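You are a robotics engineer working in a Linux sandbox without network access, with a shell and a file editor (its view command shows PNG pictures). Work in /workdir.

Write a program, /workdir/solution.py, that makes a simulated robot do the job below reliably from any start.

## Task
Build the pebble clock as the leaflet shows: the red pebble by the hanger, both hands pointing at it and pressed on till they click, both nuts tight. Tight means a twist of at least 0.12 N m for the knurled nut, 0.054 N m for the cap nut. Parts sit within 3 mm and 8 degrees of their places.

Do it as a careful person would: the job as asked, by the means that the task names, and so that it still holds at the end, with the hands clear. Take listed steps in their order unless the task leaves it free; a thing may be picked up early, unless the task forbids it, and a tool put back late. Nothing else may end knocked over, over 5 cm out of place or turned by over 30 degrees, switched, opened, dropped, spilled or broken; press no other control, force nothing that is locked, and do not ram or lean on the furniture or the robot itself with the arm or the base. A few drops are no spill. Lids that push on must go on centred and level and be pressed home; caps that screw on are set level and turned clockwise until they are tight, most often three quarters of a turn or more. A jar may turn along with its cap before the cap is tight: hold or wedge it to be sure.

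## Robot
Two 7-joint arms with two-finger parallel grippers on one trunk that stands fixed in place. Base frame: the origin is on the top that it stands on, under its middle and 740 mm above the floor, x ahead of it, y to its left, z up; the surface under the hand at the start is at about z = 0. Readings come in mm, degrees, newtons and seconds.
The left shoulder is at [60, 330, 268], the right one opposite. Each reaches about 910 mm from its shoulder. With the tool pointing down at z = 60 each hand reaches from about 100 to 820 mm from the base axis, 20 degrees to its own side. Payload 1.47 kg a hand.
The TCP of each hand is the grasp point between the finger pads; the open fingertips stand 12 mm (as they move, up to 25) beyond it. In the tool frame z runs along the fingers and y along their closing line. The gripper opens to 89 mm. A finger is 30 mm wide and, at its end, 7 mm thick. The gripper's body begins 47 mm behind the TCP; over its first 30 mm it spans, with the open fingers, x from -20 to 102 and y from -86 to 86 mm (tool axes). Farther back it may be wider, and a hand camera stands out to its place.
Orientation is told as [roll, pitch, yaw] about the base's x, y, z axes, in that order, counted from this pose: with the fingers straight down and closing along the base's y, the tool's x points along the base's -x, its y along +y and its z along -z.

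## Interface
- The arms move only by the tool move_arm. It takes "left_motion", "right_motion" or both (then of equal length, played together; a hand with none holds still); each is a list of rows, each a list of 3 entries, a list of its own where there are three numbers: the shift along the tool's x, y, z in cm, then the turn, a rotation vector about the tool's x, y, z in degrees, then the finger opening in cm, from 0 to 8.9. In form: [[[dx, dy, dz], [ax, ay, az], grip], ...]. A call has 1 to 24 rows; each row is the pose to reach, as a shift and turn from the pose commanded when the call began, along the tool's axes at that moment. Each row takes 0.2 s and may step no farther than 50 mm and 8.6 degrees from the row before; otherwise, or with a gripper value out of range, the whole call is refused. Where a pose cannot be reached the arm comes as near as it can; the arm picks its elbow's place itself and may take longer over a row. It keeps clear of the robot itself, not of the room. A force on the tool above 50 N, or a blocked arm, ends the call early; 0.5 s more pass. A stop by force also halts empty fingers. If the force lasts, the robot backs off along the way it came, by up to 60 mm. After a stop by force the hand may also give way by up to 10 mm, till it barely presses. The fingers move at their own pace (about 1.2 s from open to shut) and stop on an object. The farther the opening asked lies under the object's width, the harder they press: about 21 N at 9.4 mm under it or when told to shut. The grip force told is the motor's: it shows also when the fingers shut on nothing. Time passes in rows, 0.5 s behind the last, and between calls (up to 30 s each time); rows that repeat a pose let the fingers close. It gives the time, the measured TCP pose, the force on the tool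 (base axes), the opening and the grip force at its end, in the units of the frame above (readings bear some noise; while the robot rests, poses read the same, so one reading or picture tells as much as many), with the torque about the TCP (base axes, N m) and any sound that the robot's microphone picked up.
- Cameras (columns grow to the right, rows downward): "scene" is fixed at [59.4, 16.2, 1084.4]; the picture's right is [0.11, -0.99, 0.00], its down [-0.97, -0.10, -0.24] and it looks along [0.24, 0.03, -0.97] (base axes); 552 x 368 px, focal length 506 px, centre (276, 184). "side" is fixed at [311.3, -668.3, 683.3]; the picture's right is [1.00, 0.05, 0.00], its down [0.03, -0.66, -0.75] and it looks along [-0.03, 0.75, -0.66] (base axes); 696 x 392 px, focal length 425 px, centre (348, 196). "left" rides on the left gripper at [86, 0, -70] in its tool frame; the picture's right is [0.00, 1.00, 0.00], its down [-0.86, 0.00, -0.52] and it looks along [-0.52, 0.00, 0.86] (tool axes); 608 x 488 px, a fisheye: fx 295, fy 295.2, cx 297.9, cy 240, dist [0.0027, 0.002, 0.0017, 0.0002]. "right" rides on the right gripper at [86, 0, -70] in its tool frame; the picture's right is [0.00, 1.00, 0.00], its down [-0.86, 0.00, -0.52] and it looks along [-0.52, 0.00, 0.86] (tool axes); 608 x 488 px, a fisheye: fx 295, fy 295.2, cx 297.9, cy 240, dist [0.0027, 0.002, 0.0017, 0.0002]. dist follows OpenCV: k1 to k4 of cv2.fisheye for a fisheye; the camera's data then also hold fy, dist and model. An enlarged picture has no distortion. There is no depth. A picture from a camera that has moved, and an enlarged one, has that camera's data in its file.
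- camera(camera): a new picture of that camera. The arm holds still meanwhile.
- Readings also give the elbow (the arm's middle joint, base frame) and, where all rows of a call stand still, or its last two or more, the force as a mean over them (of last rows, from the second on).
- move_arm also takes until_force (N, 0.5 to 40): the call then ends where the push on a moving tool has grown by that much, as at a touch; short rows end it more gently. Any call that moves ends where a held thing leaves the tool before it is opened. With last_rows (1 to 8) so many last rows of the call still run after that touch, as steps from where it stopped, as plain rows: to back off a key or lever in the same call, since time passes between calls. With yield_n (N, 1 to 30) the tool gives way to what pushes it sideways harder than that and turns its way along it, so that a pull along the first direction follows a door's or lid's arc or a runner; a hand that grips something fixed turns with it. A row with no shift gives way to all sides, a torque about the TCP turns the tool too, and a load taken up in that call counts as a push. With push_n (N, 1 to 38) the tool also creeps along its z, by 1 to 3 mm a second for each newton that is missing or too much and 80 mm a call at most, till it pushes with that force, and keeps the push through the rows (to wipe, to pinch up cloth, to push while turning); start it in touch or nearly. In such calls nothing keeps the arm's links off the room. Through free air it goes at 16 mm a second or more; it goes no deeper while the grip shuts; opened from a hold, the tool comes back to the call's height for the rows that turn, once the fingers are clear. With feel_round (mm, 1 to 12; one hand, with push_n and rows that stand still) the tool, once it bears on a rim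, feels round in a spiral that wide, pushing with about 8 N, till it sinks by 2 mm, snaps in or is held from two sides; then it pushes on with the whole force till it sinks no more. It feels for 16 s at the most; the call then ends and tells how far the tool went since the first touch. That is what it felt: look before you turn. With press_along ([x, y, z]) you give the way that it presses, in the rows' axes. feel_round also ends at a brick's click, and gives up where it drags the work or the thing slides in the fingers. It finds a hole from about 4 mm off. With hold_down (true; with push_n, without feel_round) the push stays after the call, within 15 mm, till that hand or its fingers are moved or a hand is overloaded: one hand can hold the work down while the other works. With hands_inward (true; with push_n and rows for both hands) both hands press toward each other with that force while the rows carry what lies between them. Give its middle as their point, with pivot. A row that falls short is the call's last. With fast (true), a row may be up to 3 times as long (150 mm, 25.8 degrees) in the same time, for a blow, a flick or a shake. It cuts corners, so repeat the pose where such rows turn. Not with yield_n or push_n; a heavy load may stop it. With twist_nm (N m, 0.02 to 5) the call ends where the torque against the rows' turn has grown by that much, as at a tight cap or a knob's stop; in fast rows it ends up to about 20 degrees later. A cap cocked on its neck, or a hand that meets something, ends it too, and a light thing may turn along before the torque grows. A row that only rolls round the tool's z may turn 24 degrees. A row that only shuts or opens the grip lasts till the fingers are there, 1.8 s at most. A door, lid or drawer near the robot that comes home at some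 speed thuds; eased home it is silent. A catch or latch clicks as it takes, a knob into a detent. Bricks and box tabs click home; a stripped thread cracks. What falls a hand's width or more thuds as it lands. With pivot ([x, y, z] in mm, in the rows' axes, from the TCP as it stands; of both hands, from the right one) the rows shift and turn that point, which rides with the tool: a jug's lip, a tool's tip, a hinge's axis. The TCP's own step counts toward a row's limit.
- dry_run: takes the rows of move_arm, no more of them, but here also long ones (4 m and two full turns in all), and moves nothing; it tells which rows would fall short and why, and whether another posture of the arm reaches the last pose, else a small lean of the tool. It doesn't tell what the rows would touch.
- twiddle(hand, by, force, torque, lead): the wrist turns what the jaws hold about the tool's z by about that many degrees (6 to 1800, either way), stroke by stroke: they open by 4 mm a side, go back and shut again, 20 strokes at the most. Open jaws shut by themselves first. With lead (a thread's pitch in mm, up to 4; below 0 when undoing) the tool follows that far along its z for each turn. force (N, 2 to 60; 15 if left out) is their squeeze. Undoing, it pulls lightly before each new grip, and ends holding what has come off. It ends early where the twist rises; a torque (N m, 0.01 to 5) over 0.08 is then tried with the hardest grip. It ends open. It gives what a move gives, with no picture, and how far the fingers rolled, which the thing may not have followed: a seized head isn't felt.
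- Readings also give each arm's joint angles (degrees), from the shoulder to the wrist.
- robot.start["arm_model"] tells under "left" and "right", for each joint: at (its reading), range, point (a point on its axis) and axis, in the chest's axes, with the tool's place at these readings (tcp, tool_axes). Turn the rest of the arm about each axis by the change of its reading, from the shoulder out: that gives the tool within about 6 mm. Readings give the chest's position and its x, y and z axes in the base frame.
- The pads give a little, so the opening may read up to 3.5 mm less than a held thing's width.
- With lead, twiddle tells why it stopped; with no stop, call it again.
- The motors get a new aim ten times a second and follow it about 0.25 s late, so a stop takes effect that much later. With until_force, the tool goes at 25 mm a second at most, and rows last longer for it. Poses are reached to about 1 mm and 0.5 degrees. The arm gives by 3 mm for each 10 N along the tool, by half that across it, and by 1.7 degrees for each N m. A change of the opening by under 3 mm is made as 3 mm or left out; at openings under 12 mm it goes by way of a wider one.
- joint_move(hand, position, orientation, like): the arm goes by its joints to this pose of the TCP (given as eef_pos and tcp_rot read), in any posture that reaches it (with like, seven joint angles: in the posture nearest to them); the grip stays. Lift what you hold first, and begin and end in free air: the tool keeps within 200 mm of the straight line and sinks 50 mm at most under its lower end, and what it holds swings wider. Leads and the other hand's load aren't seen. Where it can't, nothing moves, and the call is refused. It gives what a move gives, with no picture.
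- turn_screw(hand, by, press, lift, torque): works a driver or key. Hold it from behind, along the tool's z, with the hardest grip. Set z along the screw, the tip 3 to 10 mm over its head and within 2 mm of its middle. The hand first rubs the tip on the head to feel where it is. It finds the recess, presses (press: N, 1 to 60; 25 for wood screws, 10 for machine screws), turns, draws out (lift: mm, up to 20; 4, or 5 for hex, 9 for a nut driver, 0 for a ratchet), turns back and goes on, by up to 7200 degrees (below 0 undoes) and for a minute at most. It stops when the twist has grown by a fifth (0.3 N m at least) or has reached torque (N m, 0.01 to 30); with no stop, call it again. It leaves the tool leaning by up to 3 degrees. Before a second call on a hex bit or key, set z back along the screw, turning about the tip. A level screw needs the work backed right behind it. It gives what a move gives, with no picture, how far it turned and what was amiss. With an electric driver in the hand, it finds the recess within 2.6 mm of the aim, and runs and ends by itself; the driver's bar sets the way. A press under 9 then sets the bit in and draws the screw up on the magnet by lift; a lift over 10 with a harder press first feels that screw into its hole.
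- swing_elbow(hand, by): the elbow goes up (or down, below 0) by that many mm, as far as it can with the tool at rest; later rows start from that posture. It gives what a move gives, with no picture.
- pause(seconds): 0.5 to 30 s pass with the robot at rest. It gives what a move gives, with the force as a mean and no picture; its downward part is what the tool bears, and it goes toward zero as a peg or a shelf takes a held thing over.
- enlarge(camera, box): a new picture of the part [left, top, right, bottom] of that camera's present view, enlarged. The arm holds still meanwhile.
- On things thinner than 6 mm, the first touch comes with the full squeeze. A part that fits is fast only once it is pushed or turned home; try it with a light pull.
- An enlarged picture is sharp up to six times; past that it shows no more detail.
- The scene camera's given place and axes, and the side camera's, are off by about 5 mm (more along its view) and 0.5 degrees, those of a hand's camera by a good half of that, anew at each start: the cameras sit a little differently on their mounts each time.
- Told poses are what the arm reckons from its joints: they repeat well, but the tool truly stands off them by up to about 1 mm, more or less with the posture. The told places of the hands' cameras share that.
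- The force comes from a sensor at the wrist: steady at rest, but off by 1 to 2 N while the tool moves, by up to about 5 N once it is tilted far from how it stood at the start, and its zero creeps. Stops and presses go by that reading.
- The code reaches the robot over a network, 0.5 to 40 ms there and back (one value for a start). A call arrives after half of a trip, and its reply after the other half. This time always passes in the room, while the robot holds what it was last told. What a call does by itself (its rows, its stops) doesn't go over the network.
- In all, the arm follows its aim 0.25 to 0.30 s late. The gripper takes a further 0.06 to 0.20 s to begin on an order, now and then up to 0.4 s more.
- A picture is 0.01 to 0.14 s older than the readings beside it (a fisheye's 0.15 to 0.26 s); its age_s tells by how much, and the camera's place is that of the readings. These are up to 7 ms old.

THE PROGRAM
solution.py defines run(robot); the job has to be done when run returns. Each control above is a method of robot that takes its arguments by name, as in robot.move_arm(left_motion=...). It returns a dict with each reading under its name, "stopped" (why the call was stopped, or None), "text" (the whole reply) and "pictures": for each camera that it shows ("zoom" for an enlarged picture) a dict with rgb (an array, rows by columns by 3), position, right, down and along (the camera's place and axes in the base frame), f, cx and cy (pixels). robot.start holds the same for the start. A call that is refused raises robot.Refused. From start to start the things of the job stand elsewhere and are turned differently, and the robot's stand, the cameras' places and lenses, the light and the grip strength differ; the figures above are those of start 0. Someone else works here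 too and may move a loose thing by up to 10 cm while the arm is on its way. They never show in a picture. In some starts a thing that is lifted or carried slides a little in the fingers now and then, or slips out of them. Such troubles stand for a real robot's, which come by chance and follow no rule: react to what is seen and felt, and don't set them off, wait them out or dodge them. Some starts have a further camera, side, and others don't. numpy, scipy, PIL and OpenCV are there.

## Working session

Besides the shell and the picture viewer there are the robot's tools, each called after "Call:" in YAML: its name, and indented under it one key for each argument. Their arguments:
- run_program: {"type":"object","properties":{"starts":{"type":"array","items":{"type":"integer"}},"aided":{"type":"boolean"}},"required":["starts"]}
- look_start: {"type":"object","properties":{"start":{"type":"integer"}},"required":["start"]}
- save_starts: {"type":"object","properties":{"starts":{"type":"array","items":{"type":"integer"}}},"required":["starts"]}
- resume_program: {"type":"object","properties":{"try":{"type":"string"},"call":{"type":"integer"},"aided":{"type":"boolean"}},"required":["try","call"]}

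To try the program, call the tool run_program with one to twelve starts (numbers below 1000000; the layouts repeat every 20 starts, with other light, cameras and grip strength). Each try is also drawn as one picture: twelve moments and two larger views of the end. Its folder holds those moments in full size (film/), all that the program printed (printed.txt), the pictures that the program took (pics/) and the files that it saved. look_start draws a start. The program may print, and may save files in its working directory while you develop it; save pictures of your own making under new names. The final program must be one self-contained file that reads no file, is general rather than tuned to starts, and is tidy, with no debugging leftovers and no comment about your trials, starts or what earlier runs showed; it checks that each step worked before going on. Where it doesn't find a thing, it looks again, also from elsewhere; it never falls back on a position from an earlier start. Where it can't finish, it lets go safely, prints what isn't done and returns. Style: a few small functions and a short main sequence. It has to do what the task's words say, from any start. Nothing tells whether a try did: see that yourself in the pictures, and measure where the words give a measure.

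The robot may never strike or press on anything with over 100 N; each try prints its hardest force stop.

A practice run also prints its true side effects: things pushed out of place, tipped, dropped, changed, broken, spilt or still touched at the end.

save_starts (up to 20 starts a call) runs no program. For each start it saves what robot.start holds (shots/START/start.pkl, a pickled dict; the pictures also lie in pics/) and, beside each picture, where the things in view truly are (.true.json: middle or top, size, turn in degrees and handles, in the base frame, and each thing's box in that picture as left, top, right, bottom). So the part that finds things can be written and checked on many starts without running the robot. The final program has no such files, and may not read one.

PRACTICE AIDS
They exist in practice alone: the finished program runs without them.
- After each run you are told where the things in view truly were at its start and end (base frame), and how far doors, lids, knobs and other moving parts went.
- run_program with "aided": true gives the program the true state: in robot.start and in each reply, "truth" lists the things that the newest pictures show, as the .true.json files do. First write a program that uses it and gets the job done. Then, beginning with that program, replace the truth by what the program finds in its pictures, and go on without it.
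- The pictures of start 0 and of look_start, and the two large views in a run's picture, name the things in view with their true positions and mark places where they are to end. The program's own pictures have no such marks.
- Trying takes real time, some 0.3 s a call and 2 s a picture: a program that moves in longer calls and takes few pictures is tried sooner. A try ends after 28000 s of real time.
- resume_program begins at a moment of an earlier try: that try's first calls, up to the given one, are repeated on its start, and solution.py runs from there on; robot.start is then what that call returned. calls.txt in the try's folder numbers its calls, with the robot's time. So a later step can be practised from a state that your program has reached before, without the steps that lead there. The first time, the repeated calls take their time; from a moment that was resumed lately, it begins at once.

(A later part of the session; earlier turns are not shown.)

```bash
cd /workdir && cat src/e_arm.py src/f_plan.py
```

```text
# ---------------------------------------------------------------- the arms

class Space:
    """Tells how closely the hand and its camera's rays pass the things in a height map."""

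    def __init__(self, heights):
        self.grown = functools.cache(lambda margin: cv2.dilate(heights, disc(2 * margin + 1)))

    def room(self, points, *margins):
        """How high the points stand over the things, these being widened by each margin."""
        uv = cells(points)
        return [(points[..., 2] - lookup(self.grown(margin), uv)).min(-1) for margin in margins]

    def crowding(self, places, R, hand):
        """A cost for each place of the TCP: nothing with room all round, infinite in touch."""
        fingers, body = (np.float32(places)[..., None, :] + np.float32(points @ R.T) for points in hand)
        touch, close, near = self.room(fingers, 1, 3, 6)
        body_touch, body_near = self.room(body, 6, 12)
        cost = 14 * (close < 1) + 4 * (near < 1) + 3 * (touch < 1.6) + 10 * (body_near < 10)
        return np.where((touch < 1) | (body_touch < 4), np.inf, cost)

    def obstruction(self, target, way):
        """A cost for what stands before and behind a part that is seen from this direction."""
        steps = np.arange(-16, 200, 4.)
        rays = target + circle(11, 5, 8)[:, None] + steps[:, None] * way
        blocked = rays[..., 2] < lookup(self.grown(1), cells(rays))
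        behind = blocked & (steps < 0) & (rays[..., 2] > target[2] - 3)
        return 70 * (blocked & (steps > 8)).any(1).mean() + 15 * behind.any(1).mean()


class Arm:
    def __init__(self, robot, readings, name):
        self.robot, self.readings, self.name = robot, readings, name
        self.mount, self.bias, self.white = np.zeros(6), np.zeros(3), np.full(3, 200.)
        self.opening, self.parked, self.clicks = min(self.gap(), OPEN), False, 0
        self.other = self.plan = None
        self.side, self.lens = (1 if name == 'left' else -1), robot.start['pictures'][name]
        model, chest = robot.start['arm_model'][name], np.array(robot.start['chest position'])
        self.zero, self.limits = np.array(model['at']), np.array(model['range'])
        self.points, self.axes = model['point'] + chest, unit(model['axis'])
        self.tcp, self.tool_axes = model['tcp'] + chest, np.array(model['tool_axes']).T
        self.shoulder = self.points[0] * [1, 1, 0]

    def call(self, control, **arguments):
        reply = getattr(self.robot, control)(**arguments)
        self.readings.update(reply)
        self.clicks += 'snap' in reply['text']
        if 'left the tool' in (reply['stopped'] or ''):
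            raise Trouble('the part slipped out of the fingers')
        return reply

    def read(self, key):
        return np.array(self.readings[f'{self.name}_{key}'], float)

    def pose(self):
        return self.read('eef_pos') + self.bias, Rotation.from_euler('xyz', self.read('tcp_rot'), degrees=True).as_matrix() @ DOWN

    def gap(self):
        return float(self.read('finger_gap'))

    def holds(self):
        return self.read('grip_force') > 5 and self.gap() > self.opening + 1.5

    def solids(self):
        p, R = self.pose()
        return [grid(*box) @ R.T + p for box in gripper_boxes(self.gap())]

    def forward(self, joints):
        """The tool's pose, and the joints' points and axes."""
        R, shift, points, axes = np.eye(3), np.zeros(3), [], []
        for point, axis, turn in zip(self.points, self.axes, joints - self.zero):
            points.append(R @ point + shift)
            axes.append(R @ axis)
            R = R @ rot(axis * turn)
            shift = points[-1] - R @ point
        return R @ self.tcp + shift, R @ self.tool_axes, np.array(points), np.array(axes)

    def balls(self, joints):
        """The middles of balls, 100 mm across, that cover the forearm, the wrist and the hand."""
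        p, R, points, _ = self.forward(joints)
        hand = np.array([[0, 0, -15], [0, 0, -85], [62, 0, -82], [0, 0, -170], [0, 0, -240]]) @ R.T + p
        return np.vstack([np.linspace(points[3], points[4], 7), hand])

    def clearance(self, joints):
        """How well the arm keeps off the scene camera's pole and the other arm's shoulder."""
        balls = self.balls(joints)[:, :2]
        return min(dist(balls, [-10, 0]).min() - 100, dist(balls, [80, -310 * self.side]).min() - 178)

    def facing(self, p):
        """The easy posture turned towards a point."""
        return np.array([heading(p - self.shoulder) * self.axes[0, 2], 0, 0, 110, 0, 70, 0])

    def neutral(self, p):
        """The tool's yaw over a point with the last joint in the middle of its range."""
        return heading(self.forward(self.facing(p))[1][:, 1]) - 90

    def solve(self, p, R, joints=None):
        """Joint angles that reach the pose, near the given ones or else with the elbow up; or None."""
        if joints is None:
            joints = self.facing(p)
            _, S, _, axes = self.forward(joints)
            joints[6] = wrap(heading(R[:, 1]) - heading(S[:, 1])) * np.sign(axes[6, 2])
        weights = np.array([1, 1, .05, 1, 1, 1, 1])
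        for _ in range(25):
            tcp, S, points, axes = self.forward(joints)
            error = np.r_[p - tcp, cv2.Rodrigues(R @ S.T)[0][:, 0] * 200]
            if np.linalg.norm(error) < .5:
                return joints
            J = np.r_[np.cross(axes, tcp - points).T, axes.T * 200]
            step = np.degrees(weights * (J.T @ np.linalg.solve(J * weights @ J.T + 30 * np.eye(6), error)))
            joints = np.clip(joints + step / max(1, abs(step).max() / 25), *(self.limits + [4, -4]).T)
        return None

    def strain(self, p, R, haste=0):
        """A cost for a pose: for joints near their ends, a long reach, or nearness to the stand."""
        joints = self.solve(p, R)
        if joints is None or self.clearance(joints) < 0:
            return np.inf
        over = np.r_[abs(joints[[2, 4, 6]]) - [25, 90, 140], joints[3] - 164, 45 - joints[3], 7 - joints[5] / 2]
        place = (dist(p[:2], self.shoulder[:2]) - 520) / 15, (170 - np.hypot(*p[:2])) / 4
        return np.maximum(np.r_[over, place, haste * abs(joints - self.read('joint angles')).max()], 0).sum()

    def rows(self, rows, **options):
        motion = [[(shift / 10).tolist(), turn.tolist(), self.opening / 10] for shift, turn in rows]
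        return self.call('move_arm', **{self.name + '_motion': motion}, **options)

    def stay(self, count, **options):
        return self.rows([(np.zeros(3), np.zeros(3))] * count, **options)

    def grip(self, opening):
        self.opening = float(opening)
        self.stay(1)

    def push(self, force, **options):
        """Presses straight down with this force."""
        return self.stay(5, push_n=force, press_along=(-UP @ self.pose()[1]).tolist(), **options)

    def move(self, *poses, rest=0, step=45, **options):
        """Goes through the poses along straight lines; tells why it stopped early, if it did."""
        steps, self.parked = [], False
        for (p0, R0), (p1, R1) in zip((self.pose(), *poses), poses):
            turn = rotvec(R0.T @ R1)
            count = int(np.ceil(max(dist(p0, p1) / step, np.linalg.norm(turn) / 7.8) - .01))
            steps += [(p0 + (p1 - p0) * k / count, R0 @ rot(turn * k / count)) for k in range(1, count + 1)]
        steps = (steps or [poses[-1]]) + [poses[-1]] * rest
        for first in range(0, len(steps), 22):
            p0, R0 = self.pose()
            rows = [((p - p0) @ R0, rotvec(R0.T @ R)) for p, R in steps[first:first + 22]]
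            stopped = self.rows(rows, **options)['stopped']
            if stopped or dist(self.pose()[0], steps[first + len(rows) - 1][0]) > 25:
                return stopped or 'out of reach'
        return None

    def reach(self, *poses):
        if self.move(*poses, rest=2):
            raise Trouble(f'the {self.name} arm did not get where it should')

    def touch(self, p, R, force=2.5):
        """Goes slowly towards a pose, and tells whether it met something on the way."""
        return bool(self.move((p, R), rest=1, step=1.2, until_force=force))

    def align(self, p, R):
        """Goes to a nearby pose as exactly as the arm can."""
        for _ in range(4):
            self.reach((p, R))
            now, S = self.pose()
            if dist(now[:2], p[:2]) < .3 and np.linalg.norm(rotvec(S.T @ R)) < .4:
                break

    def route(self, p, R, space, hand):
        """The shortest free way to a pose: up and inwards, a swing of the joints, then outwards and down."""
        (p0, R0), now, then = self.pose(), self.read('joint angles'), self.solve(p, R)
        theirs = self.other.balls(self.other.read('joint angles'))

        def room(joints):
            return min(self.clearance(joints), dist(self.balls(joints)[:, None], theirs).min() - 120)

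        def ways():
            for share, height in grid((0, .25, .5, 1), (0, 120, 145, 175, 215, 260, 320, 400, 480)):
                over = np.maximum([p0, p], [-np.inf, -np.inf, height])
                inner = over + share * ([310, 260 * self.side, 0] - over) * [1, 1, 0]
                yield (dist([p0, p], over) + dist(over, inner)).sum(), (over, inner)

        def checked(over, inner):
            keys = [now, self.solve(over[0], R0, now), self.solve(inner[0], R0, now),
                    self.solve(inner[1], R, then), self.solve(over[1], R, then), then]
            if any(joints is None or joints[3] < 25 for joints in keys[1:]):
                return
            legs = [np.linspace(a, b, int(abs(b - a).max() / 3) + 2) for a, b in zip(keys, keys[1:])]
            poses = [self.forward(joints)[:2] for joints in legs[2]]
            poses += [(q, S) for a, b, S in zip(over, inner, (R0, R)) for q in np.linspace(a, b, int(dist(a, b) / 15))]
            points = np.vstack([hand @ S.T + q for q, S in poses])
            near, wide = space.room(points, 6, 18)
            if near > 3 and points[:, 2].min() > FLOOR - 12:
                closer = min(0, room(now), room(then)) - min(map(room, np.vstack(legs)[::2]))
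                if closer < 8:
                    yield 300 * (wide < 10), (over, inner, keys[3])

        return None if then is None else cheapest(ways(), checked)[1]

    def swing(self, p, R, joints, splits=3):
        """Goes to a pose by the joints; a swing that the arm refuses is made in halves."""
        turn = Rotation.from_matrix(R @ DOWN).as_euler('xyz', degrees=True)
        try:
            stopped = self.call('joint_move', hand=self.name, position=(p - self.bias).tolist(),
                                orientation=turn.tolist(), like=joints.tolist())['stopped']
        except self.robot.Refused:
            if not splits:
                raise
            half = (self.read('joint angles') + joints) / 2
            self.swing(*self.forward(half)[:2], half, splits - 1)
            return self.swing(p, R, joints, splits - 1)
        if stopped:
            raise Trouble(f'the {self.name} arm met something')

    def travel(self, p, R, space, load=()):
        """Goes to a pose through free air, round or over whatever stands between, and comes to rest."""
        hand = np.vstack([*gripper_points(*[round(max(self.opening, self.gap()))] * 2), *load])
        route, (p0, R0), self.parked = self.route(p, R, space, hand), self.pose(), False
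        if route is None:
            raise Trouble(f'the {self.name} arm has no free way')
        over, inner, joints = route
        if dist(p0, inner[0]) > 1 or (not self.holds() and abs(self.gap() - self.opening) > 3):
            self.reach((over[0], R0), (inner[0], R0))
        self.swing(inner[1], R, joints)
        if dist(p, inner[1]) > 1:
            self.reach((over[1], R), (p, R))
        else:
            self.call('pause', seconds=.6)

    def above(self, p, R, load=()):
        """The place over a pose from which the fingers go down to it, flat side first."""
        way = unit(UP - R[2, 1] * R[:, 1])
        lowest = p[2] + (np.vstack([*gripper_points(30, 30), *load]) @ R[2]).min()
        return p + way * max(FLOOR + 2 - lowest, 25) / way[2]

    def look(self, point, radius):
        """An enlarged view of the ball of this radius round a point."""
        p, R = self.pose()
        x, y, z = ((point - p) @ R - CAMERA) @ rot([0, -31, 0]) @ spin(90)
        middle = np.array([self.lens['cx'], self.lens['cy']]) + self.lens['f'] * np.arctan2(np.hypot(x, y), z) * unit([x, y])
        half = min(self.lens['f'] * radius / np.linalg.norm([x, y, z]), 240)
        middle = np.clip(middle, half, np.array(self.lens['rgb'].shape[1::-1]) - half)
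        box = [int(edge) for edge in (*(middle - half), *(middle + half))]
        return View(self.call('enlarge', camera=self.name, box=box)['pictures']['zoom'], self)


# ---------------------------------------------------------------- planning a move

LEANS = (-35, -28, -20, -10, 0, 10, 20, 30, 38, 46, 54)
GRIPS = grid((0, -3.5, 3.5, -7, 7, -9, 9, -10.7, 10.7, -12.5, 12.5),     # across the pads
             (0, 1.2, 2, 3.2, 4.3, 5.4, 6.3, 7.2))                       # and into them
YAWS = np.arange(0, 360, 15.)


def closing_lines(part, round_piece):
    """Nearly level directions in which the fingers can close on the part."""
    axis = part.R[:, 2]
    lines = np.array([spin(yaw)[:, 0] for yaw in heading(np.cross(UP, axis) + [0, 1e-6, 0]) + YAWS])
    if 'hand' in part.kind:
        lines = np.array([part.R @ spin(FLAT + yaw)[:, 0] for yaw in YAWS])
    elif round_piece:
        lines -= np.outer(lines @ axis, axis)
    return [unit(y) for y in lines if np.linalg.norm(y) > .8 and abs(unit(y)[2]) < .5]


def grasps(part, space, piece=0, faces=False):
    """For each way of holding the tool: its places round a piece of the part, and their costs.

    A flat part on its edge can also be taken by the upper half of its faces."""
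    axis, body = part.R[:, 2], part.pieces()[piece] + 4 * faces * UP
    middle = body.mean(0) if piece == PEG or faces else part.p
    for y in (axis, -axis) if faces else closing_lines(part, piece == PEG or part.kind.endswith('nut')):
        down = unit(y * y[2] - UP)
        level = np.c_[np.cross(y, down), y, down]
        coaxial = np.clip(np.degrees(np.arctan2(-axis @ level[:, 0], -axis @ down)), LEANS[0], LEANS[-1])
        for lean in {*LEANS, round(coaxial)}:
            R = level @ rot([0, lean, 0])
            local = (body - middle) @ R
            low, high = local[:, 1].min(), local[:, 1].max()
            contacts = np.array([local[abs(local[:, 1] - side) < .4].mean(0) for side in (low, high)])
            hold = np.min([np.minimum(15 - abs(GRIPS[:, 0] + x), GRIPS[:, 1] - z) for x, _, z in contacts], 0)
            places = middle - np.c_[GRIPS[:, 0], np.full(len(GRIPS), -(low + high) / 2), TIP - GRIPS[:, 1]] @ R.T
            grasp = SimpleNamespace(R=R, lean=lean, piece=piece, width=high - low, opening=round(high - low + 9))
            grasp.hand = gripper_points(round(grasp.width), grasp.opening)
            costs = (space.crowding(places, R, grasp.hand) + np.where(hold > -.5, 45 * np.exp(-hold / 2.2), np.inf)
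                     + dist(*contacts[:, ::2]) + abs(lean) / 8 + 40 * abs(y[2]) + abs(GRIPS[:, 0]) / 5)
            if piece == PEG:
                fingers = (places - part.p)[:, None] + grasp.hand[0] @ R.T
                costs[((fingers @ axis > -10.6) & (dist(fingers, 0) < 16)).any(1)] = np.inf
            if np.isfinite(costs).any():
                yield grasp, places, costs


def seat_goals(table, seats, part, grasp):
    """How a part that is held this way can go onto one of the seats."""
    R, fit = upright(part.R), FITS[part.kind]
    askew = angle(grasp.R[:, 2], -part.R[:, 2])
    if part.kind.endswith('nut'):
        costs = np.where((askew < 3) & (GRIPS[:, 0] == 0), 0, np.inf)
    elif 'hand' in part.kind:
        costs = askew * .6 + 60 * (round(heading(grasp.R[:, 1] @ part.R) - FLAT) % 45 > 0)
    else:
        costs = askew * .2
    yaws = [table.dial.yaw - heading(R[:, 0])] if 'hand' in part.kind else YAWS
    places = np.array([table.dial.seat(*seat) for seat in seats])
    if askew < 60:
        yield costs, SimpleNamespace(R=R, places=places, yaws=yaws, reach=fit.reach, slack=fit.slack, seats=seats)


def rest_goals(spots, part, grasp):
    """How it can be laid on a free spot, so that it is easier to take from there."""
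    y = grasp.R[:, 1]
    for lean, roll in [(lean, 0) for lean in {*LEANS, grasp.lean}] + [(0, -40), (0, 40)]:
        R = rot(unit(np.cross(y, UP)) * roll) @ rot(y * (lean - grasp.lean)) @ part.R
        height, tilt = -(np.vstack(SHAPES[part.kind]) @ R[2]).min(), angle(R[:, 2], UP)
        cost = min(5 * tilt, max(115 - tilt, 0) / 2) if 'pebble' in part.kind else tilt / 3 + 2 * max(tilt - 52, 0)
        yield cost + (abs(lean) + abs(roll)) / 8, SimpleNamespace(
            R=R, places=spots + UP * (height + .3), yaws=YAWS, reach=height - 1.6, slack=6, seats=None)


def offer_goals(dial, side, part, grasp):
    """How the hand of one side, lying level, can hold a pebble out by its peg for the other hand."""
    for sign, height in ((1, 150), (-1, 195)):
        R = tool(90 * side * sign, 89 * sign) @ grasp.R.T @ part.R
        places = np.array([[x, dial.p[1] - 40 * side, height] for x in (290, 340)])
        if R[2, 2] > .6:
            yield angle(R[:, 2], UP) / 3, SimpleNamespace(R=R, places=places, yaws=range(-45, 46, 15),
                                                          reach=np.inf, slack=0, seats=None)


def free_spots(heights, near):
    """A few places on the bare table with room all round."""
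    room = cv2.distanceTransform(np.uint8(heights == 0), cv2.DIST_L2, 5)
    spots, chosen = grid(range(130, 560, 15), range(-525, 530, 15), [0]), []
    reach = dist(abs(spots), [60, 330, 0])
    costs = np.maximum(85 - lookup(room, cells(spots)), 0) * 8 + np.maximum(340 - reach, 0) * 2 + dist(spots, near) / 2
    for spot in spots[np.argsort(costs)[:250]]:
        if len(chosen) < 5 and all(dist(spot, other) > 70 for other in chosen):
            chosen.append(spot)
    return np.array(chosen)


def plan_move(arms, part, choices, goals, space, noise):
    """The best arm, grasp and tool pose for bringing the part to one of its goals."""
    def options():
        for grasp, places, costs in choices:
            for extra, goal in goals(part, grasp):
                turn = goal.R @ part.R.T
                below = -(grasp.hand[0] @ (turn @ grasp.R)[2]).min() - (places - part.p) @ turn[2]
                short = np.maximum(below - goal.reach, 0)
                total = np.where(short < goal.slack + .05, costs + extra + 3 * short, np.inf)
                k = total.argmin()
                yield total[k] + noise(), (grasp, places[k], goal, short[k])

    def access(arm, p, R, grasp):
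        over = arm.above(p, R)
        return arm.strain(p, R) + arm.strain(over, R) / 2 + space.crowding(over, R, grasp.hand)

    def with_arm(grasp, p, goal, short):
        for arm in arms:
            yield access(arm, p, grasp.R, grasp) + 4 * arm.parked + noise(), (arm, grasp, p, goal, short)

    def with_place(arm, grasp, p, goal, short):
        for yaw in goal.yaws:
            turn = spin(yaw) @ goal.R @ part.R.T
            R, places = turn @ grasp.R, goal.places + UP * short + turn @ (p - part.p)
            for k, cost in enumerate(space.crowding(places + UP, R, grasp.hand)):
                yield cost + abs(wrap(yaw)) / 40 + noise(), (SimpleNamespace(
                    arm=arm, part=part, grasp=grasp, pick=p, place=places[k], R=R, short=short,
                    seat=goal.seats and goal.seats[k]),)

    def reachable(plan):
        yield access(plan.arm, plan.place, plan.R, plan.grasp), plan

    return cheapest(options(), with_arm, with_place, reachable, limit=250)


def plan_part(arms, table, part, seats, noise, others=()):
    """Straight onto a seat where that is safe; else into the other hand, or to a free spot, lying better."""
    heights, around = table.heights(but=part), Space(table.heights(but=part, more=[*part.pieces()[1:], *others]))
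    space, choices = Space(heights), list(grasps(part, around))
    if part.kind.endswith(('hand', 'knurled nut')) and abs(part.R[2, 2]) < .4:
        choices += grasps(part, space, faces=True)
    plans = [plan_move(arms, part, choices, functools.partial(seat_goals, table, seats), space, noise)]
    if plans[0][0] > 55 and 'pebble' in part.kind and part.tilt() > 70:
        pegs = list(grasps(part, space, PEG))
        plans += [plan_move([arm], part, pegs, functools.partial(offer_goals, table.dial, arm.side), space, noise)
                  for arm in arms]
    if min(cost for cost, _ in plans) > 70:
        goals = functools.partial(rest_goals, free_spots(raise_to(heights.copy(), part.pieces()), part.p))
        cost, plan = plan_move(arms, part, choices, goals, space, noise)
        plans.append((cost + 40 + 30 * (len(plans) > 1), plan))
    return min(plans, key=lambda plan: plan[0])[1]


def plan_rest(table, plan, noise):
    """A tool pose for laying down a part that is in the fingers already."""
    heights, grasp = table.heights(), [(plan.grasp, plan.pick[None], np.zeros(1))]
    goals = functools.partial(rest_goals, free_spots(heights, plan.arm.pose()[0]))
    rest = plan_move([plan.arm], plan.part, grasp, goals, Space(heights), noise)[1]
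    return (rest.place, rest.R) if rest else (plan.pick, plan.grasp.R)


def way_out(dial, part):
    """The shortest shift that frees a part which lies partly under the dial."""
    over = morph(fill(SIZE, [cells(s) for s in (dial.body(), *dial.solids())]), cv2.MORPH_DILATE, 7)
    for shift in np.vstack([circle(radius, 0) for radius in range(0, 40, 3)]):
        if part.p[2] < FACE and not lookup(over, cells(part.points() + shift)).any():
            return shift
    return np.zeros(3)


def viewpoint(arm, space, target, views, noise):
    """A tool pose from which the camera sees the target freely and from a new side."""
    (p0, R0), hand = arm.pose(), gripper_points(OPEN, OPEN)

    def ways():
        for azimuth, elevation in grid(range(0, 360, 30), (45, 60, 78)):
            way = spin(azimuth) @ rot([0, -elevation, 0])[:, 0]
            alike = sum(max(55 - angle(way, view.p - target), 0) for view in views)
            yield space.obstruction(target, way) + 2 * alike + elevation / 10 + noise(), (azimuth, way)

    def poses(azimuth, way):
        for turn, lean, distance in grid((-40, 0, 40), (-20, 0), (200, 260)):
            R = tool(azimuth + 180 + turn, lean)
            p = target + way * distance - R @ CAMERA
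            if angle(hand[0] - CAMERA, -way @ R).min() > 13:
                yield (distance - 200 - lean) / 5 + dist(p, p0) / 50, (p, R)

    def checked(p, R):
        yield space.crowding(p - 8 * UP, R, hand) + arm.strain(p, R, haste=.08), (p, R)

    return cheapest(ways(), poses, checked)[1]
```

```bash
cd /workdir && cat src/g_job.py
```

```text
# ---------------------------------------------------------------- looking round

STATIONS = ((170, 125), (430, 125), (430, 375), (250, 400))    # mirrored for the right arm

# The tool's turn and lean, and the dial's middle in the tool frame.
CALIBRATION = ((125, 0, 60, -70, 190), (105, 25, -60, 70, 110), (65, -20, 50, 80, 120), (30, 0, -65, -80, 100),
               (0, 20, 60, 0, 200), (-30, -20, -60, 60, 180), (-65, 25, 40, -80, 110), (-105, 0, 65, 80, 110),
               (-125, -15, -60, -60, 170))


class Scout:
    """Moves the hand cameras about and keeps the table's model up to date."""

    def __init__(self, robot):
        readings = dict(robot.start)
        self.arms = left, right = [Arm(robot, readings, name) for name in ('left', 'right')]
        left.other, right.other = right, left
        self.table, self.calibrated = Table(), False
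        self.doubt, self.random = 0, np.random.default_rng(0)

    def noise(self):
        """A random cost, so that what has failed is tried in another way."""
        return self.doubt * self.random.random()

    def offering(self, arm):
        """The solids of the other hand, if that holds a pebble out to this one."""
        return arm.other.solids() if arm.other.holds() and arm.other.plan.grasp.piece == PEG else []

    def space(self, arm):
        return Space(self.table.heights(more=self.offering(arm)))

    def park(self, arm):
        if not arm.parked:
            arm.travel(np.array([260, 560 * arm.side, 300.]), tool(-135 + 45 * arm.side), self.space(arm))
            arm.parked = True

    def go(self, arm, p, R, load=()):
        if not self.offering(arm):
            self.park(arm.other)
        arm.travel(p, R, self.space(arm), load)

    def overlook(self, arm, spot):
        """A wide view straight down on a spot."""
        space, hand = self.space(arm), gripper_points(OPEN, OPEN)
        poses = [(spot + 420 * UP - R @ CAMERA, R) for R in (tool(yaw, 15) for yaw in YAWS)]
        options = [(abs(dist(p[:2], arm.shoulder[:2]) - 420) / 15 + space.crowding(p, R, hand), (p, R)) for p, R in poses]
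        pose = cheapest(options, lambda p, R: [(arm.strain(p, R, haste=.04), (p, R))])[1]
        if pose is None:
            return []
        arm.opening = OPEN
        self.go(arm, *pose)
        return [arm.look(spot, 205)]

    def survey(self, shift):
        """Finds the dial, the obstacles and all parts that are not known yet or have moved."""
        table = self.table
        views = [view for arm in self.arms for x, y in STATIONS
                 for view in self.overlook(arm, np.array([x, y * arm.side, 0]) + shift)]
        dial = find_dial(views)
        if not self.calibrated:
            for arm in self.arms:
                whiten(arm, dial, views)
        table.dial = turn_to_hanger(refine_dial(dial, views) or dial, views)
        table.map(views)
        if not self.calibrated:
            for arm in self.arms[::-1]:
                self.calibrate(arm)
            table.map([view.correct(view.arm.mount, view.arm.bias) for view in views])
            self.calibrated = True
        table.forget_missing(views)
        self.gather(table.strays(views))

    def calibrate(self, arm):
        """Finds how the camera sits on its mount from unlike views of the dial's twelve holes."""
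        dial, space, views = self.table.dial, self.space(arm), []
        middle = dial.at(UP * FACE)
        for turn, lean, *offset in CALIBRATION:
            for share in (1, .8, .6, .3, 0):
                R = tool(arm.neutral(middle) + turn * share, lean * share)
                p = middle - R @ np.multiply(offset, [share, share, 1])
                if space.crowding(p - 20 * UP, R, gripper_points(OPEN, OPEN)) + arm.strain(p, R) < 8:
                    self.go(arm, p, R)
                    views.append(arm.look(middle, 95))
                    break
        spots = [dark_spots(view) for view in views]

        def errors(x):
            holes = Dial(*x[6:]).holes()
            found = [view.correct(x[:6], 0).on(uv, holes[0, 2]) for view, uv in zip(views, spots)]
            return np.array([holes - seen[dist(holes[:, None], seen).argmin(1)] for seen in found])[..., :2]

        fit = least_squares(lambda x: np.r_[errors(x).ravel(), x[:3] * .02], np.r_[np.zeros(6), dial.p[:2], dial.yaw, 0],
                            loss='soft_l1', f_scale=.5)
        if np.median(abs(errors(fit.x))) > .4:
            raise Trouble(f'the {arm.name} camera could not be calibrated')
        arm.mount, arm.bias = fit.x[:6], -UP * fit.x[9]
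        self.table.dial = Dial(*fit.x[6:9])

    def gather(self, strays):
        """Takes a close look at each of the strays, nearest first."""
        table, todo = self.table, []
        for colour, p in strays:
            if all(other != colour or dist(p[:2], q[:2]) > 19 for other, q in todo):
                todo.append((colour, p))
        here = self.arms[0].pose()[0]
        while todo:
            colour, p = todo.pop(int(np.argmin([dist(here, q) for _, q in todo])))
            alike = [part for part in table.parts() if COLOURS[part.kind] == colour]
            if table.lacking(colour) and all(dist((p - part.p) * [1, 1, .5], 0) > 12 for part in alike):
                self.locate(colour, p)
                here = p

    def locate(self, colour, near):
        """Recognises the part near a point from three or more sides and adds it to the loose ones."""
        arm = min(self.arms, key=lambda arm: dist(near, arm.shoulder) + 60 * arm.parked)
        table, space, views, sides = self.table, self.space(arm), [], []
        arm.opening = OPEN
        while len(views) < 5 and (pose := viewpoint(arm, space, near, views, self.noise)):
            self.go(arm, *pose)
            views.append(table.screen(arm.look(near, 50), near, colour))
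            sides.append(outline(views[-1], colour, near, 14))
            good = sum(len(side) > 10 for side in sides)
            if len(views) - good > 1 + good:
                break
            if good >= 3:
                fits = [recognise(kind, views, sides, near) for kind in SHAPES if COLOURS[kind] == colour]
                part, score, _ = max(fits, key=lambda fit: fit[1] * fit[2])
                if score > (.5 if part.kind.endswith('nut') else .62) and part.kind in table.lacking(colour):
                    table.loose.append(part)
                    return part
        return None

    def find_again(self, expected):
        """Locates a part that has just been let go."""
        part = self.locate(COLOURS[expected.kind], expected.p)
        if part is None:
            raise Trouble(f'the {expected.kind} is not where it was let go')
        if part.kind == 'knurled nut' and part.R[:, 2] @ expected.R[:, 2] < 0:
            part.R = part.R @ DOWN
        return part

    def inspect(self, arm, part, axes, give):
        """The part as one view from here shows it, or None if it is not about where it should be."""
        view = arm.look(part.points().mean(0), 45 if 'hand' in part.kind else 26)
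        view.hidden |= view.cover(self.offering(arm)[:5])
        seen, score = follow(part, self.table.screen(view, part.p, COLOURS[part.kind]), stiffness(axes, give))
        return seen if score > .5 else None

    def sight_dial(self, arm):
        """Brings the dial's pose up to date with one wide view from where the hand is."""
        views = [arm.look(self.table.dial.at(UP * FACE), 160)]
        dial = refine_dial(self.table.dial, views, 16)
        if dial is None:
            raise Trouble('the dial has moved')
        self.table.dial = refine_dial(dial, views, 3) or dial


def whiten(arm, dial, views):
    """Takes the dial's face as that camera's white."""
    face = dial.at(np.vstack([circle(radius, FACE) for radius in (30, 45, 85)]))
    pixels = np.vstack([lookup(view.rgb, view.px(face))[view.shows(face)] for view in views if view.arm is arm])
    if len(pixels) < 8:
        raise Trouble(f'the {arm.name} camera did not see the dial')
    arm.white = np.median(pixels, 0)


def dark_spots(view):
    grey = view.rgb.mean(2)
    spots = grey < .72 * cv2.morphologyEx(grey, cv2.MORPH_CLOSE, disc(41))
    _, _, stats, middles = cv2.connectedComponentsWithStats(spots.astype(np.uint8))
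    middles = middles[(stats[:, 4] > 50) & (stats[:, 4] < 900)]
    if len(middles) < 6:
        raise Trouble("the dial's holes are not in view")
    return middles


# ---------------------------------------------------------------- building

class Builder(Scout):
    def advance(self):
        """Brings one part of the current step onto its seat, or nearer to it."""
        table = self.table
        seats = table.open_seats()
        parts = [part for part in table.loose if any(part.kind == seat[0] for seat in seats)]
        if not parts:
            raise Trouble(f'the {seats[0][0]} was not found')
        for part, seat in itertools.product(parts, seats):
            if table.sits_on(part, seat) and abs(table.misaim(part)) < 3.5:
                return self.drive_home(part, seat)
        part = max(parts, key=lambda part: (round(part.tilt() / 20), -MARKS.count(part.kind)))
        seats = [seat for seat in seats if seat[0] == part.kind]
        plan = plan_part(self.arms, table, part, seats, self.noise)
        if plan is None:
            return self.nudge(part)
        self.grasp(plan)
        if plan.seat and table.sits_on(part, plan.seat):
            return self.fasten(plan)
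        self.lift(plan)
        if plan.grasp.piece == PEG:
            plan = self.hand_over(plan, seats)
        if plan.seat is None:
            return self.find_again(self.lay_down(plan, plan.place, plan.R))
        self.insert(plan)
        return self.fasten(plan)

    def grasp(self, plan):
        arm, part, R = plan.arm, plan.part, plan.grasp.R
        arm.plan, arm.opening, arm.clicks = plan, plan.grasp.opening, 0
        self.go(arm, arm.above(plan.pick, R), R)
        self.table.take(part)
        seen = self.inspect(arm, part, np.eye(3), (4, 4, .3, 1, 1, 6))
        if seen is None or dist(seen.p, part.p) > 3.5:
            if not self.offering(arm):
                raise Trouble(f'the {part.kind} is no longer where it was')
            seen = part
        p = plan.pick + (seen.p - part.p) * [1, 1, 0]
        arm.align(arm.above(p, R), R)
        if arm.move((p, R), rest=1, until_force=4) and arm.pose()[0][2] > p[2] + 1:
            raise Trouble(f'the fingers met something beside the {part.kind}')
        plan.held = seen.within(*arm.pose())
        plan.held.p[1] -= np.mean([f(plan.held.pieces()[plan.grasp.piece][:, 1]) for f in (min, max)])
        arm.grip(max(plan.grasp.width - 10, 0))
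        if not arm.holds() or abs(arm.gap() - plan.grasp.width) > 3.5:
            raise Trouble(f'the {part.kind} is not in the fingers')

    def lift(self, plan):
        (p, R), arm = plan.arm.pose(), plan.arm
        p = p + way_out(self.table.dial, plan.part) + UP
        if arm.move((p, R), (arm.above(p, R, plan.held.pieces()), R), until_force=6):
            raise Trouble(f'the {plan.part.kind} is caught')

    def hand_over(self, offer, seats):
        """Holds a pebble out by its peg and takes it from above with the other hand."""
        giver, taker = offer.arm, offer.arm.other
        self.go(giver, offer.place, offer.R, offer.held.pieces())
        p, R = giver.pose()
        plan = plan_part([taker], self.table, offer.held.moved(p, R), seats, self.noise, giver.solids())
        if plan is None:
            raise Trouble(f'the {taker.name} hand cannot take the {offer.part.kind} over')
        self.grasp(plan)
        giver.grip(offer.grasp.opening)
        giver.reach((p - 60 * R[:, 2], R))
        self.park(taker)
        return plan

    def carry(self, plan, p, R):
        load = plan.held.pieces()
        self.go(plan.arm, plan.arm.above(p, R, load), R, load)
        if not plan.arm.holds():
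            raise Trouble(f'the {plan.part.kind} slipped out of the fingers')

    def lay_down(self, plan, p, R):
        """Lets the part go with the tool in this pose, and tells how it should lie."""
        self.carry(plan, p, R)
        plan.arm.move((p, R), until_force=3)
        self.release(plan.arm, plan.grasp.opening)
        return plan.held.moved(p, R)

    def release(self, arm, opening):
        arm.grip(opening)
        p, R = arm.pose()
        arm.move((arm.above(p, R), R), rest=2)

    def seating(self, plan):
        """Looks at the dial and the held part, and gives the tool's pose with that part on its seat."""
        arm, kind = plan.arm, plan.part.kind
        self.sight_dial(arm)
        p, R = arm.pose()
        part = plan.held.moved(p, R)
        part = self.inspect(arm, part, R, (1.5, .3, .15, .5, 3, 5)) or part
        plan.held = part.within(p, R)
        turn = np.eye(3) if kind.endswith('nut') else upright(part.R) @ part.R.T
        turn = spin(self.table.misaim(part.moved(0, turn))) @ turn
        return self.table.dial.seat(*plan.seat) + turn @ (p - part.p), turn @ R

    def gauge(self, arm, kind, p, R):
        """Touches the shaft's tip with the part's rim; this settles the depth that a picture leaves open."""
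        aside = p + UP * FITS[kind].entry + .68 * SHAPES[kind][0][:, 0].max() * R[:, 1]
        arm.align(aside + 4 * UP, R)
        if not arm.touch(aside - 4 * UP, R, 2):
            raise Trouble(f'the {kind} does not meet the shaft')
        sight, higher = R @ (CAMERA - [0, 0, 45]), arm.pose()[0][2] - aside[2]
        arm.move((aside + (higher + 3) * UP, R))
        return sight / sight[2] * higher

    def insert(self, plan):
        """Lowers the part into its hole or onto the shaft, feeling round where it bears on a rim."""
        arm, kind, fit = plan.arm, plan.part.kind, FITS[plan.part.kind]
        self.carry(plan, plan.place, plan.R)
        p, R = self.seating(plan)
        plan.place = p = p if 'pebble' in kind else p + self.gauge(arm, kind, p, R)
        arm.align(p + UP * (fit.entry + 3), R)
        for search in ({}, {'feel_round': 2.5}, {'feel_round': 4}, {'feel_round': 5}, None):
            now, R = arm.pose()
            arm.touch(np.r_[now[:2], min(now[2], p[2] + plan.short)], R)
            if arm.pose()[0][2] < p[2] + fit.home:
                return
            if search is not None:
                arm.push(8 if search else 4, **search)
        raise Trouble(f'the {kind} does not go on')

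    def fasten(self, plan):
        """Screws or presses the held part home and lets go of it."""
        arm, kind = plan.arm, plan.part.kind
        if 'hand' in kind and not arm.clicks:
            self.aim(arm, plan.held.moved(*arm.pose()))
        R = upright(plan.held.moved(*arm.pose()).R)
        if kind.endswith('nut'):
            arm.push(4)
            return self.tighten(arm, plan.seat, plan.place[2])
        self.press(arm, (10,) if 'pebble' in kind else (12, 16, 20))
        self.release(arm, plan.grasp.opening)
        return self.check(arm, plan.seat, R, firm='pebble' in kind)

    def aim(self, arm, part):
        """Turns a hand that is still loose on the shaft till it points to the hanger."""
        for _ in range(4):
            part = self.inspect(arm, part, np.eye(3), (.7, .7, 1, 3, 3, 10)) or part
            (p, R), error = arm.pose(), self.table.misaim(part)
            if abs(error) < 2:
                return
            turns = [spin(a) for a in np.linspace(0, error, int(abs(error) / 7) + 2)[1:]]
            if arm.move(*[(part.p + turn @ (p - part.p), turn @ R) for turn in turns], rest=2, twist_nm=.25):
                break
            part = Part(part.kind, part.p, turns[-1] @ part.R)
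        raise Trouble(f'the {part.kind} does not turn to the hanger')

    def press(self, arm, forces):
        """Presses down with each of the forces in turn, till something clicks."""
        for force in forces:
            if not arm.clicks:
                arm.push(force)
        arm.push(1)

    def tighten(self, arm, seat, seated):
        """Turns a nut till it is tight and lets go; seated is the TCP's height with the nut home."""
        kind, (p, R) = seat[0], arm.pose()
        fit, opening = FITS[kind], 2 * SHAPES[kind][0][:, 0].max() + 10
        for _ in range(10):
            reply = arm.call('twiddle', hand=arm.name, by=540, force=18, torque=fit.torque, lead=fit.pitch)
            arm.opening = opening
            if 'rose to the torque' in (reply['stopped'] or ''):
                self.release(arm, opening)
                return self.check(arm, seat, np.eye(3), firm=True)
            arm.align(np.r_[p[:2], seated + fit.pitch], tool(heading(arm.pose()[1][:, 1]) - 90))
        self.release(arm, opening)
        if kind == 'knurled nut':       # its thread takes from one side only
            return self.find_again(Part(kind, self.table.dial.seat(*seat), DOWN))
        raise Trouble(f'the {kind} does not get tight')

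    def check(self, arm, seat, R, firm):
        """Looks at a part that should be on its seat, turned like this, and notes if it is home."""
        table, kind = self.table, seat[0]
        self.sight_dial(arm)
        expected = Part(kind, table.dial.seat(*seat), R)
        part = self.inspect(arm, expected, np.eye(3), (.7, .7, 3, 2, 2, 15))
        clicked = 'hand' in kind and arm.clicks
        if not (clicked or part and table.is_home(part, seat)):
            part = self.find_again(expected)
        table.take(part)
        if clicked or firm and table.is_home(part, seat):
            table.fit(part or expected, seat)
        else:
            table.loose.append(part)

    def hover(self, p, opening, leans=(0,)):
        """Brings the handier arm over a place for its fingertips, and gives the tool's pose for that place."""
        space, hand, options = Space(self.table.heights()), gripper_points(opening, opening), []
        for arm, yaw, lean in itertools.product(self.arms, YAWS, leans):
            R = tool(yaw, lean)
            tcp = p - R @ [-14 * np.sign(lean), 0, TIP]
            options.append((space.crowding(tcp, R, hand) + abs(lean) + 4 * arm.parked + self.noise(), (arm, tcp, R)))
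        choice = cheapest(options, lambda arm, tcp, R: [(arm.strain(tcp, R), (arm, tcp, R))])[1]
        if choice is None:
            raise Trouble('a part is out of reach')
        arm, tcp, R = choice
        arm.opening, arm.clicks = opening, 0
        self.go(arm, arm.above(tcp, R), R)
        return choice

    def drive_home(self, part, seat):
        """Presses or screws home a part that sits on its seat already."""
        kind, fit, nut = part.kind, FITS[part.kind], part.kind.endswith('nut')
        _, radius, top = SHAPES[kind][0].max(0)
        opening, tcp = (2 * round(radius + 5), TIP - fit.reach) if nut else (9.5, TIP + top)
        self.table.take(part)
        arm, _, R = self.hover(np.r_[part.p[:2], SHAFT + 2], opening)
        self.sight_dial(arm)
        home = self.table.dial.seat(*seat) + UP * tcp
        arm.align(np.r_[home[:2], part.p[2] + tcp + 4], R)
        if nut:
            arm.touch(np.r_[home[:2], max(part.p[2] + tcp, home[2] + fit.pitch)], R)
            return self.tighten(arm, seat, home[2])
        arm.touch(home - 2 * UP, R)
        if arm.pose()[0][2] > home[2] + fit.home:
            raise Trouble(f'the fingers met something over the {kind}')
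        self.press(arm, (12,) if 'pebble' in kind else (14, 20, 27, 34))
        self.release(arm, opening)
        return self.check(arm, seat, part.R, firm=True)

    def nudge(self, part):
        """Rolls a part that the fingers cannot get round towards more room, under a fingertip."""
        self.table.take(part)
        room = cv2.distanceTransform(np.uint8(self.table.heights() < part.p[2]), cv2.DIST_L2, 5)
        shift = max(circle(15, 0), key=lambda shift: lookup(room, cells(part.p + shift)) + self.noise())
        arm, p, R = self.hover(np.r_[part.p[:2], part.pieces()[0][:, 2].max() + 6], 0, (0, -20, 20, -35))
        arm.reach((p, R))
        arm.touch(p - 9 * UP, R, 1.5)
        arm.move((arm.pose()[0] + 1.5 * shift, R), step=3, push_n=2, press_along=(-UP @ R).tolist())
        self.release(arm, 0)
        self.find_again(part.moved(shift, np.eye(3)))

    def set_down(self, arm):
        """Lowers a held part till it bears on something, lets go and lifts the hand clear."""
        p, R = arm.pose()
        if arm.holds() and not self.offering(arm):
            arm.touch(p * [1, 1, 0], R)
        if p[2] < FLOOR + TIP or arm.holds() or self.offering(arm):
            self.release(arm, arm.gap() + 8 * arm.holds())

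    def let_go(self):
        """Frees both hands; a part that can be lifted goes to a free spot."""
        for arm in sorted(self.arms, key=lambda arm: -arm.pose()[0][2]):
            (p, R), plan = arm.pose(), arm.plan
            if arm.holds() and not self.offering(arm) and not arm.move((arm.above(p, R, plan.held.pieces()), R), until_force=4):
                self.lay_down(plan, *plan_rest(self.table, plan, self.noise))
            else:
                self.set_down(arm)

    def finish(self):
        steps = [functools.partial(step, arm) for step in (self.set_down, self.park) for arm in self.arms]
        for step in (self.let_go, *steps):
            try:
                step()
            except (Trouble, self.arms[0].robot.Refused) as trouble:
                print('While clearing the hands:', trouble)
        undone = self.table.faults()
        print('Not done: ' + ', '.join(undone) if undone else 'The clock is built.')


def run(robot):
    builder, moves = Builder(robot), 0
    for attempt in range(24):
        try:
            builder.let_go()
            builder.survey(spin(100 * attempt)[:, 0] * 45 * (attempt > 0))
            if not builder.table.open_seats() or moves >= 70:
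                break
            while builder.table.open_seats() and moves < 70:
                builder.advance()
                moves, builder.doubt = moves + 1, builder.doubt / 2
        except (Trouble, robot.Refused) as trouble:
            print('Looking again:', trouble)
            builder.doubt += 5
    builder.finish()
```

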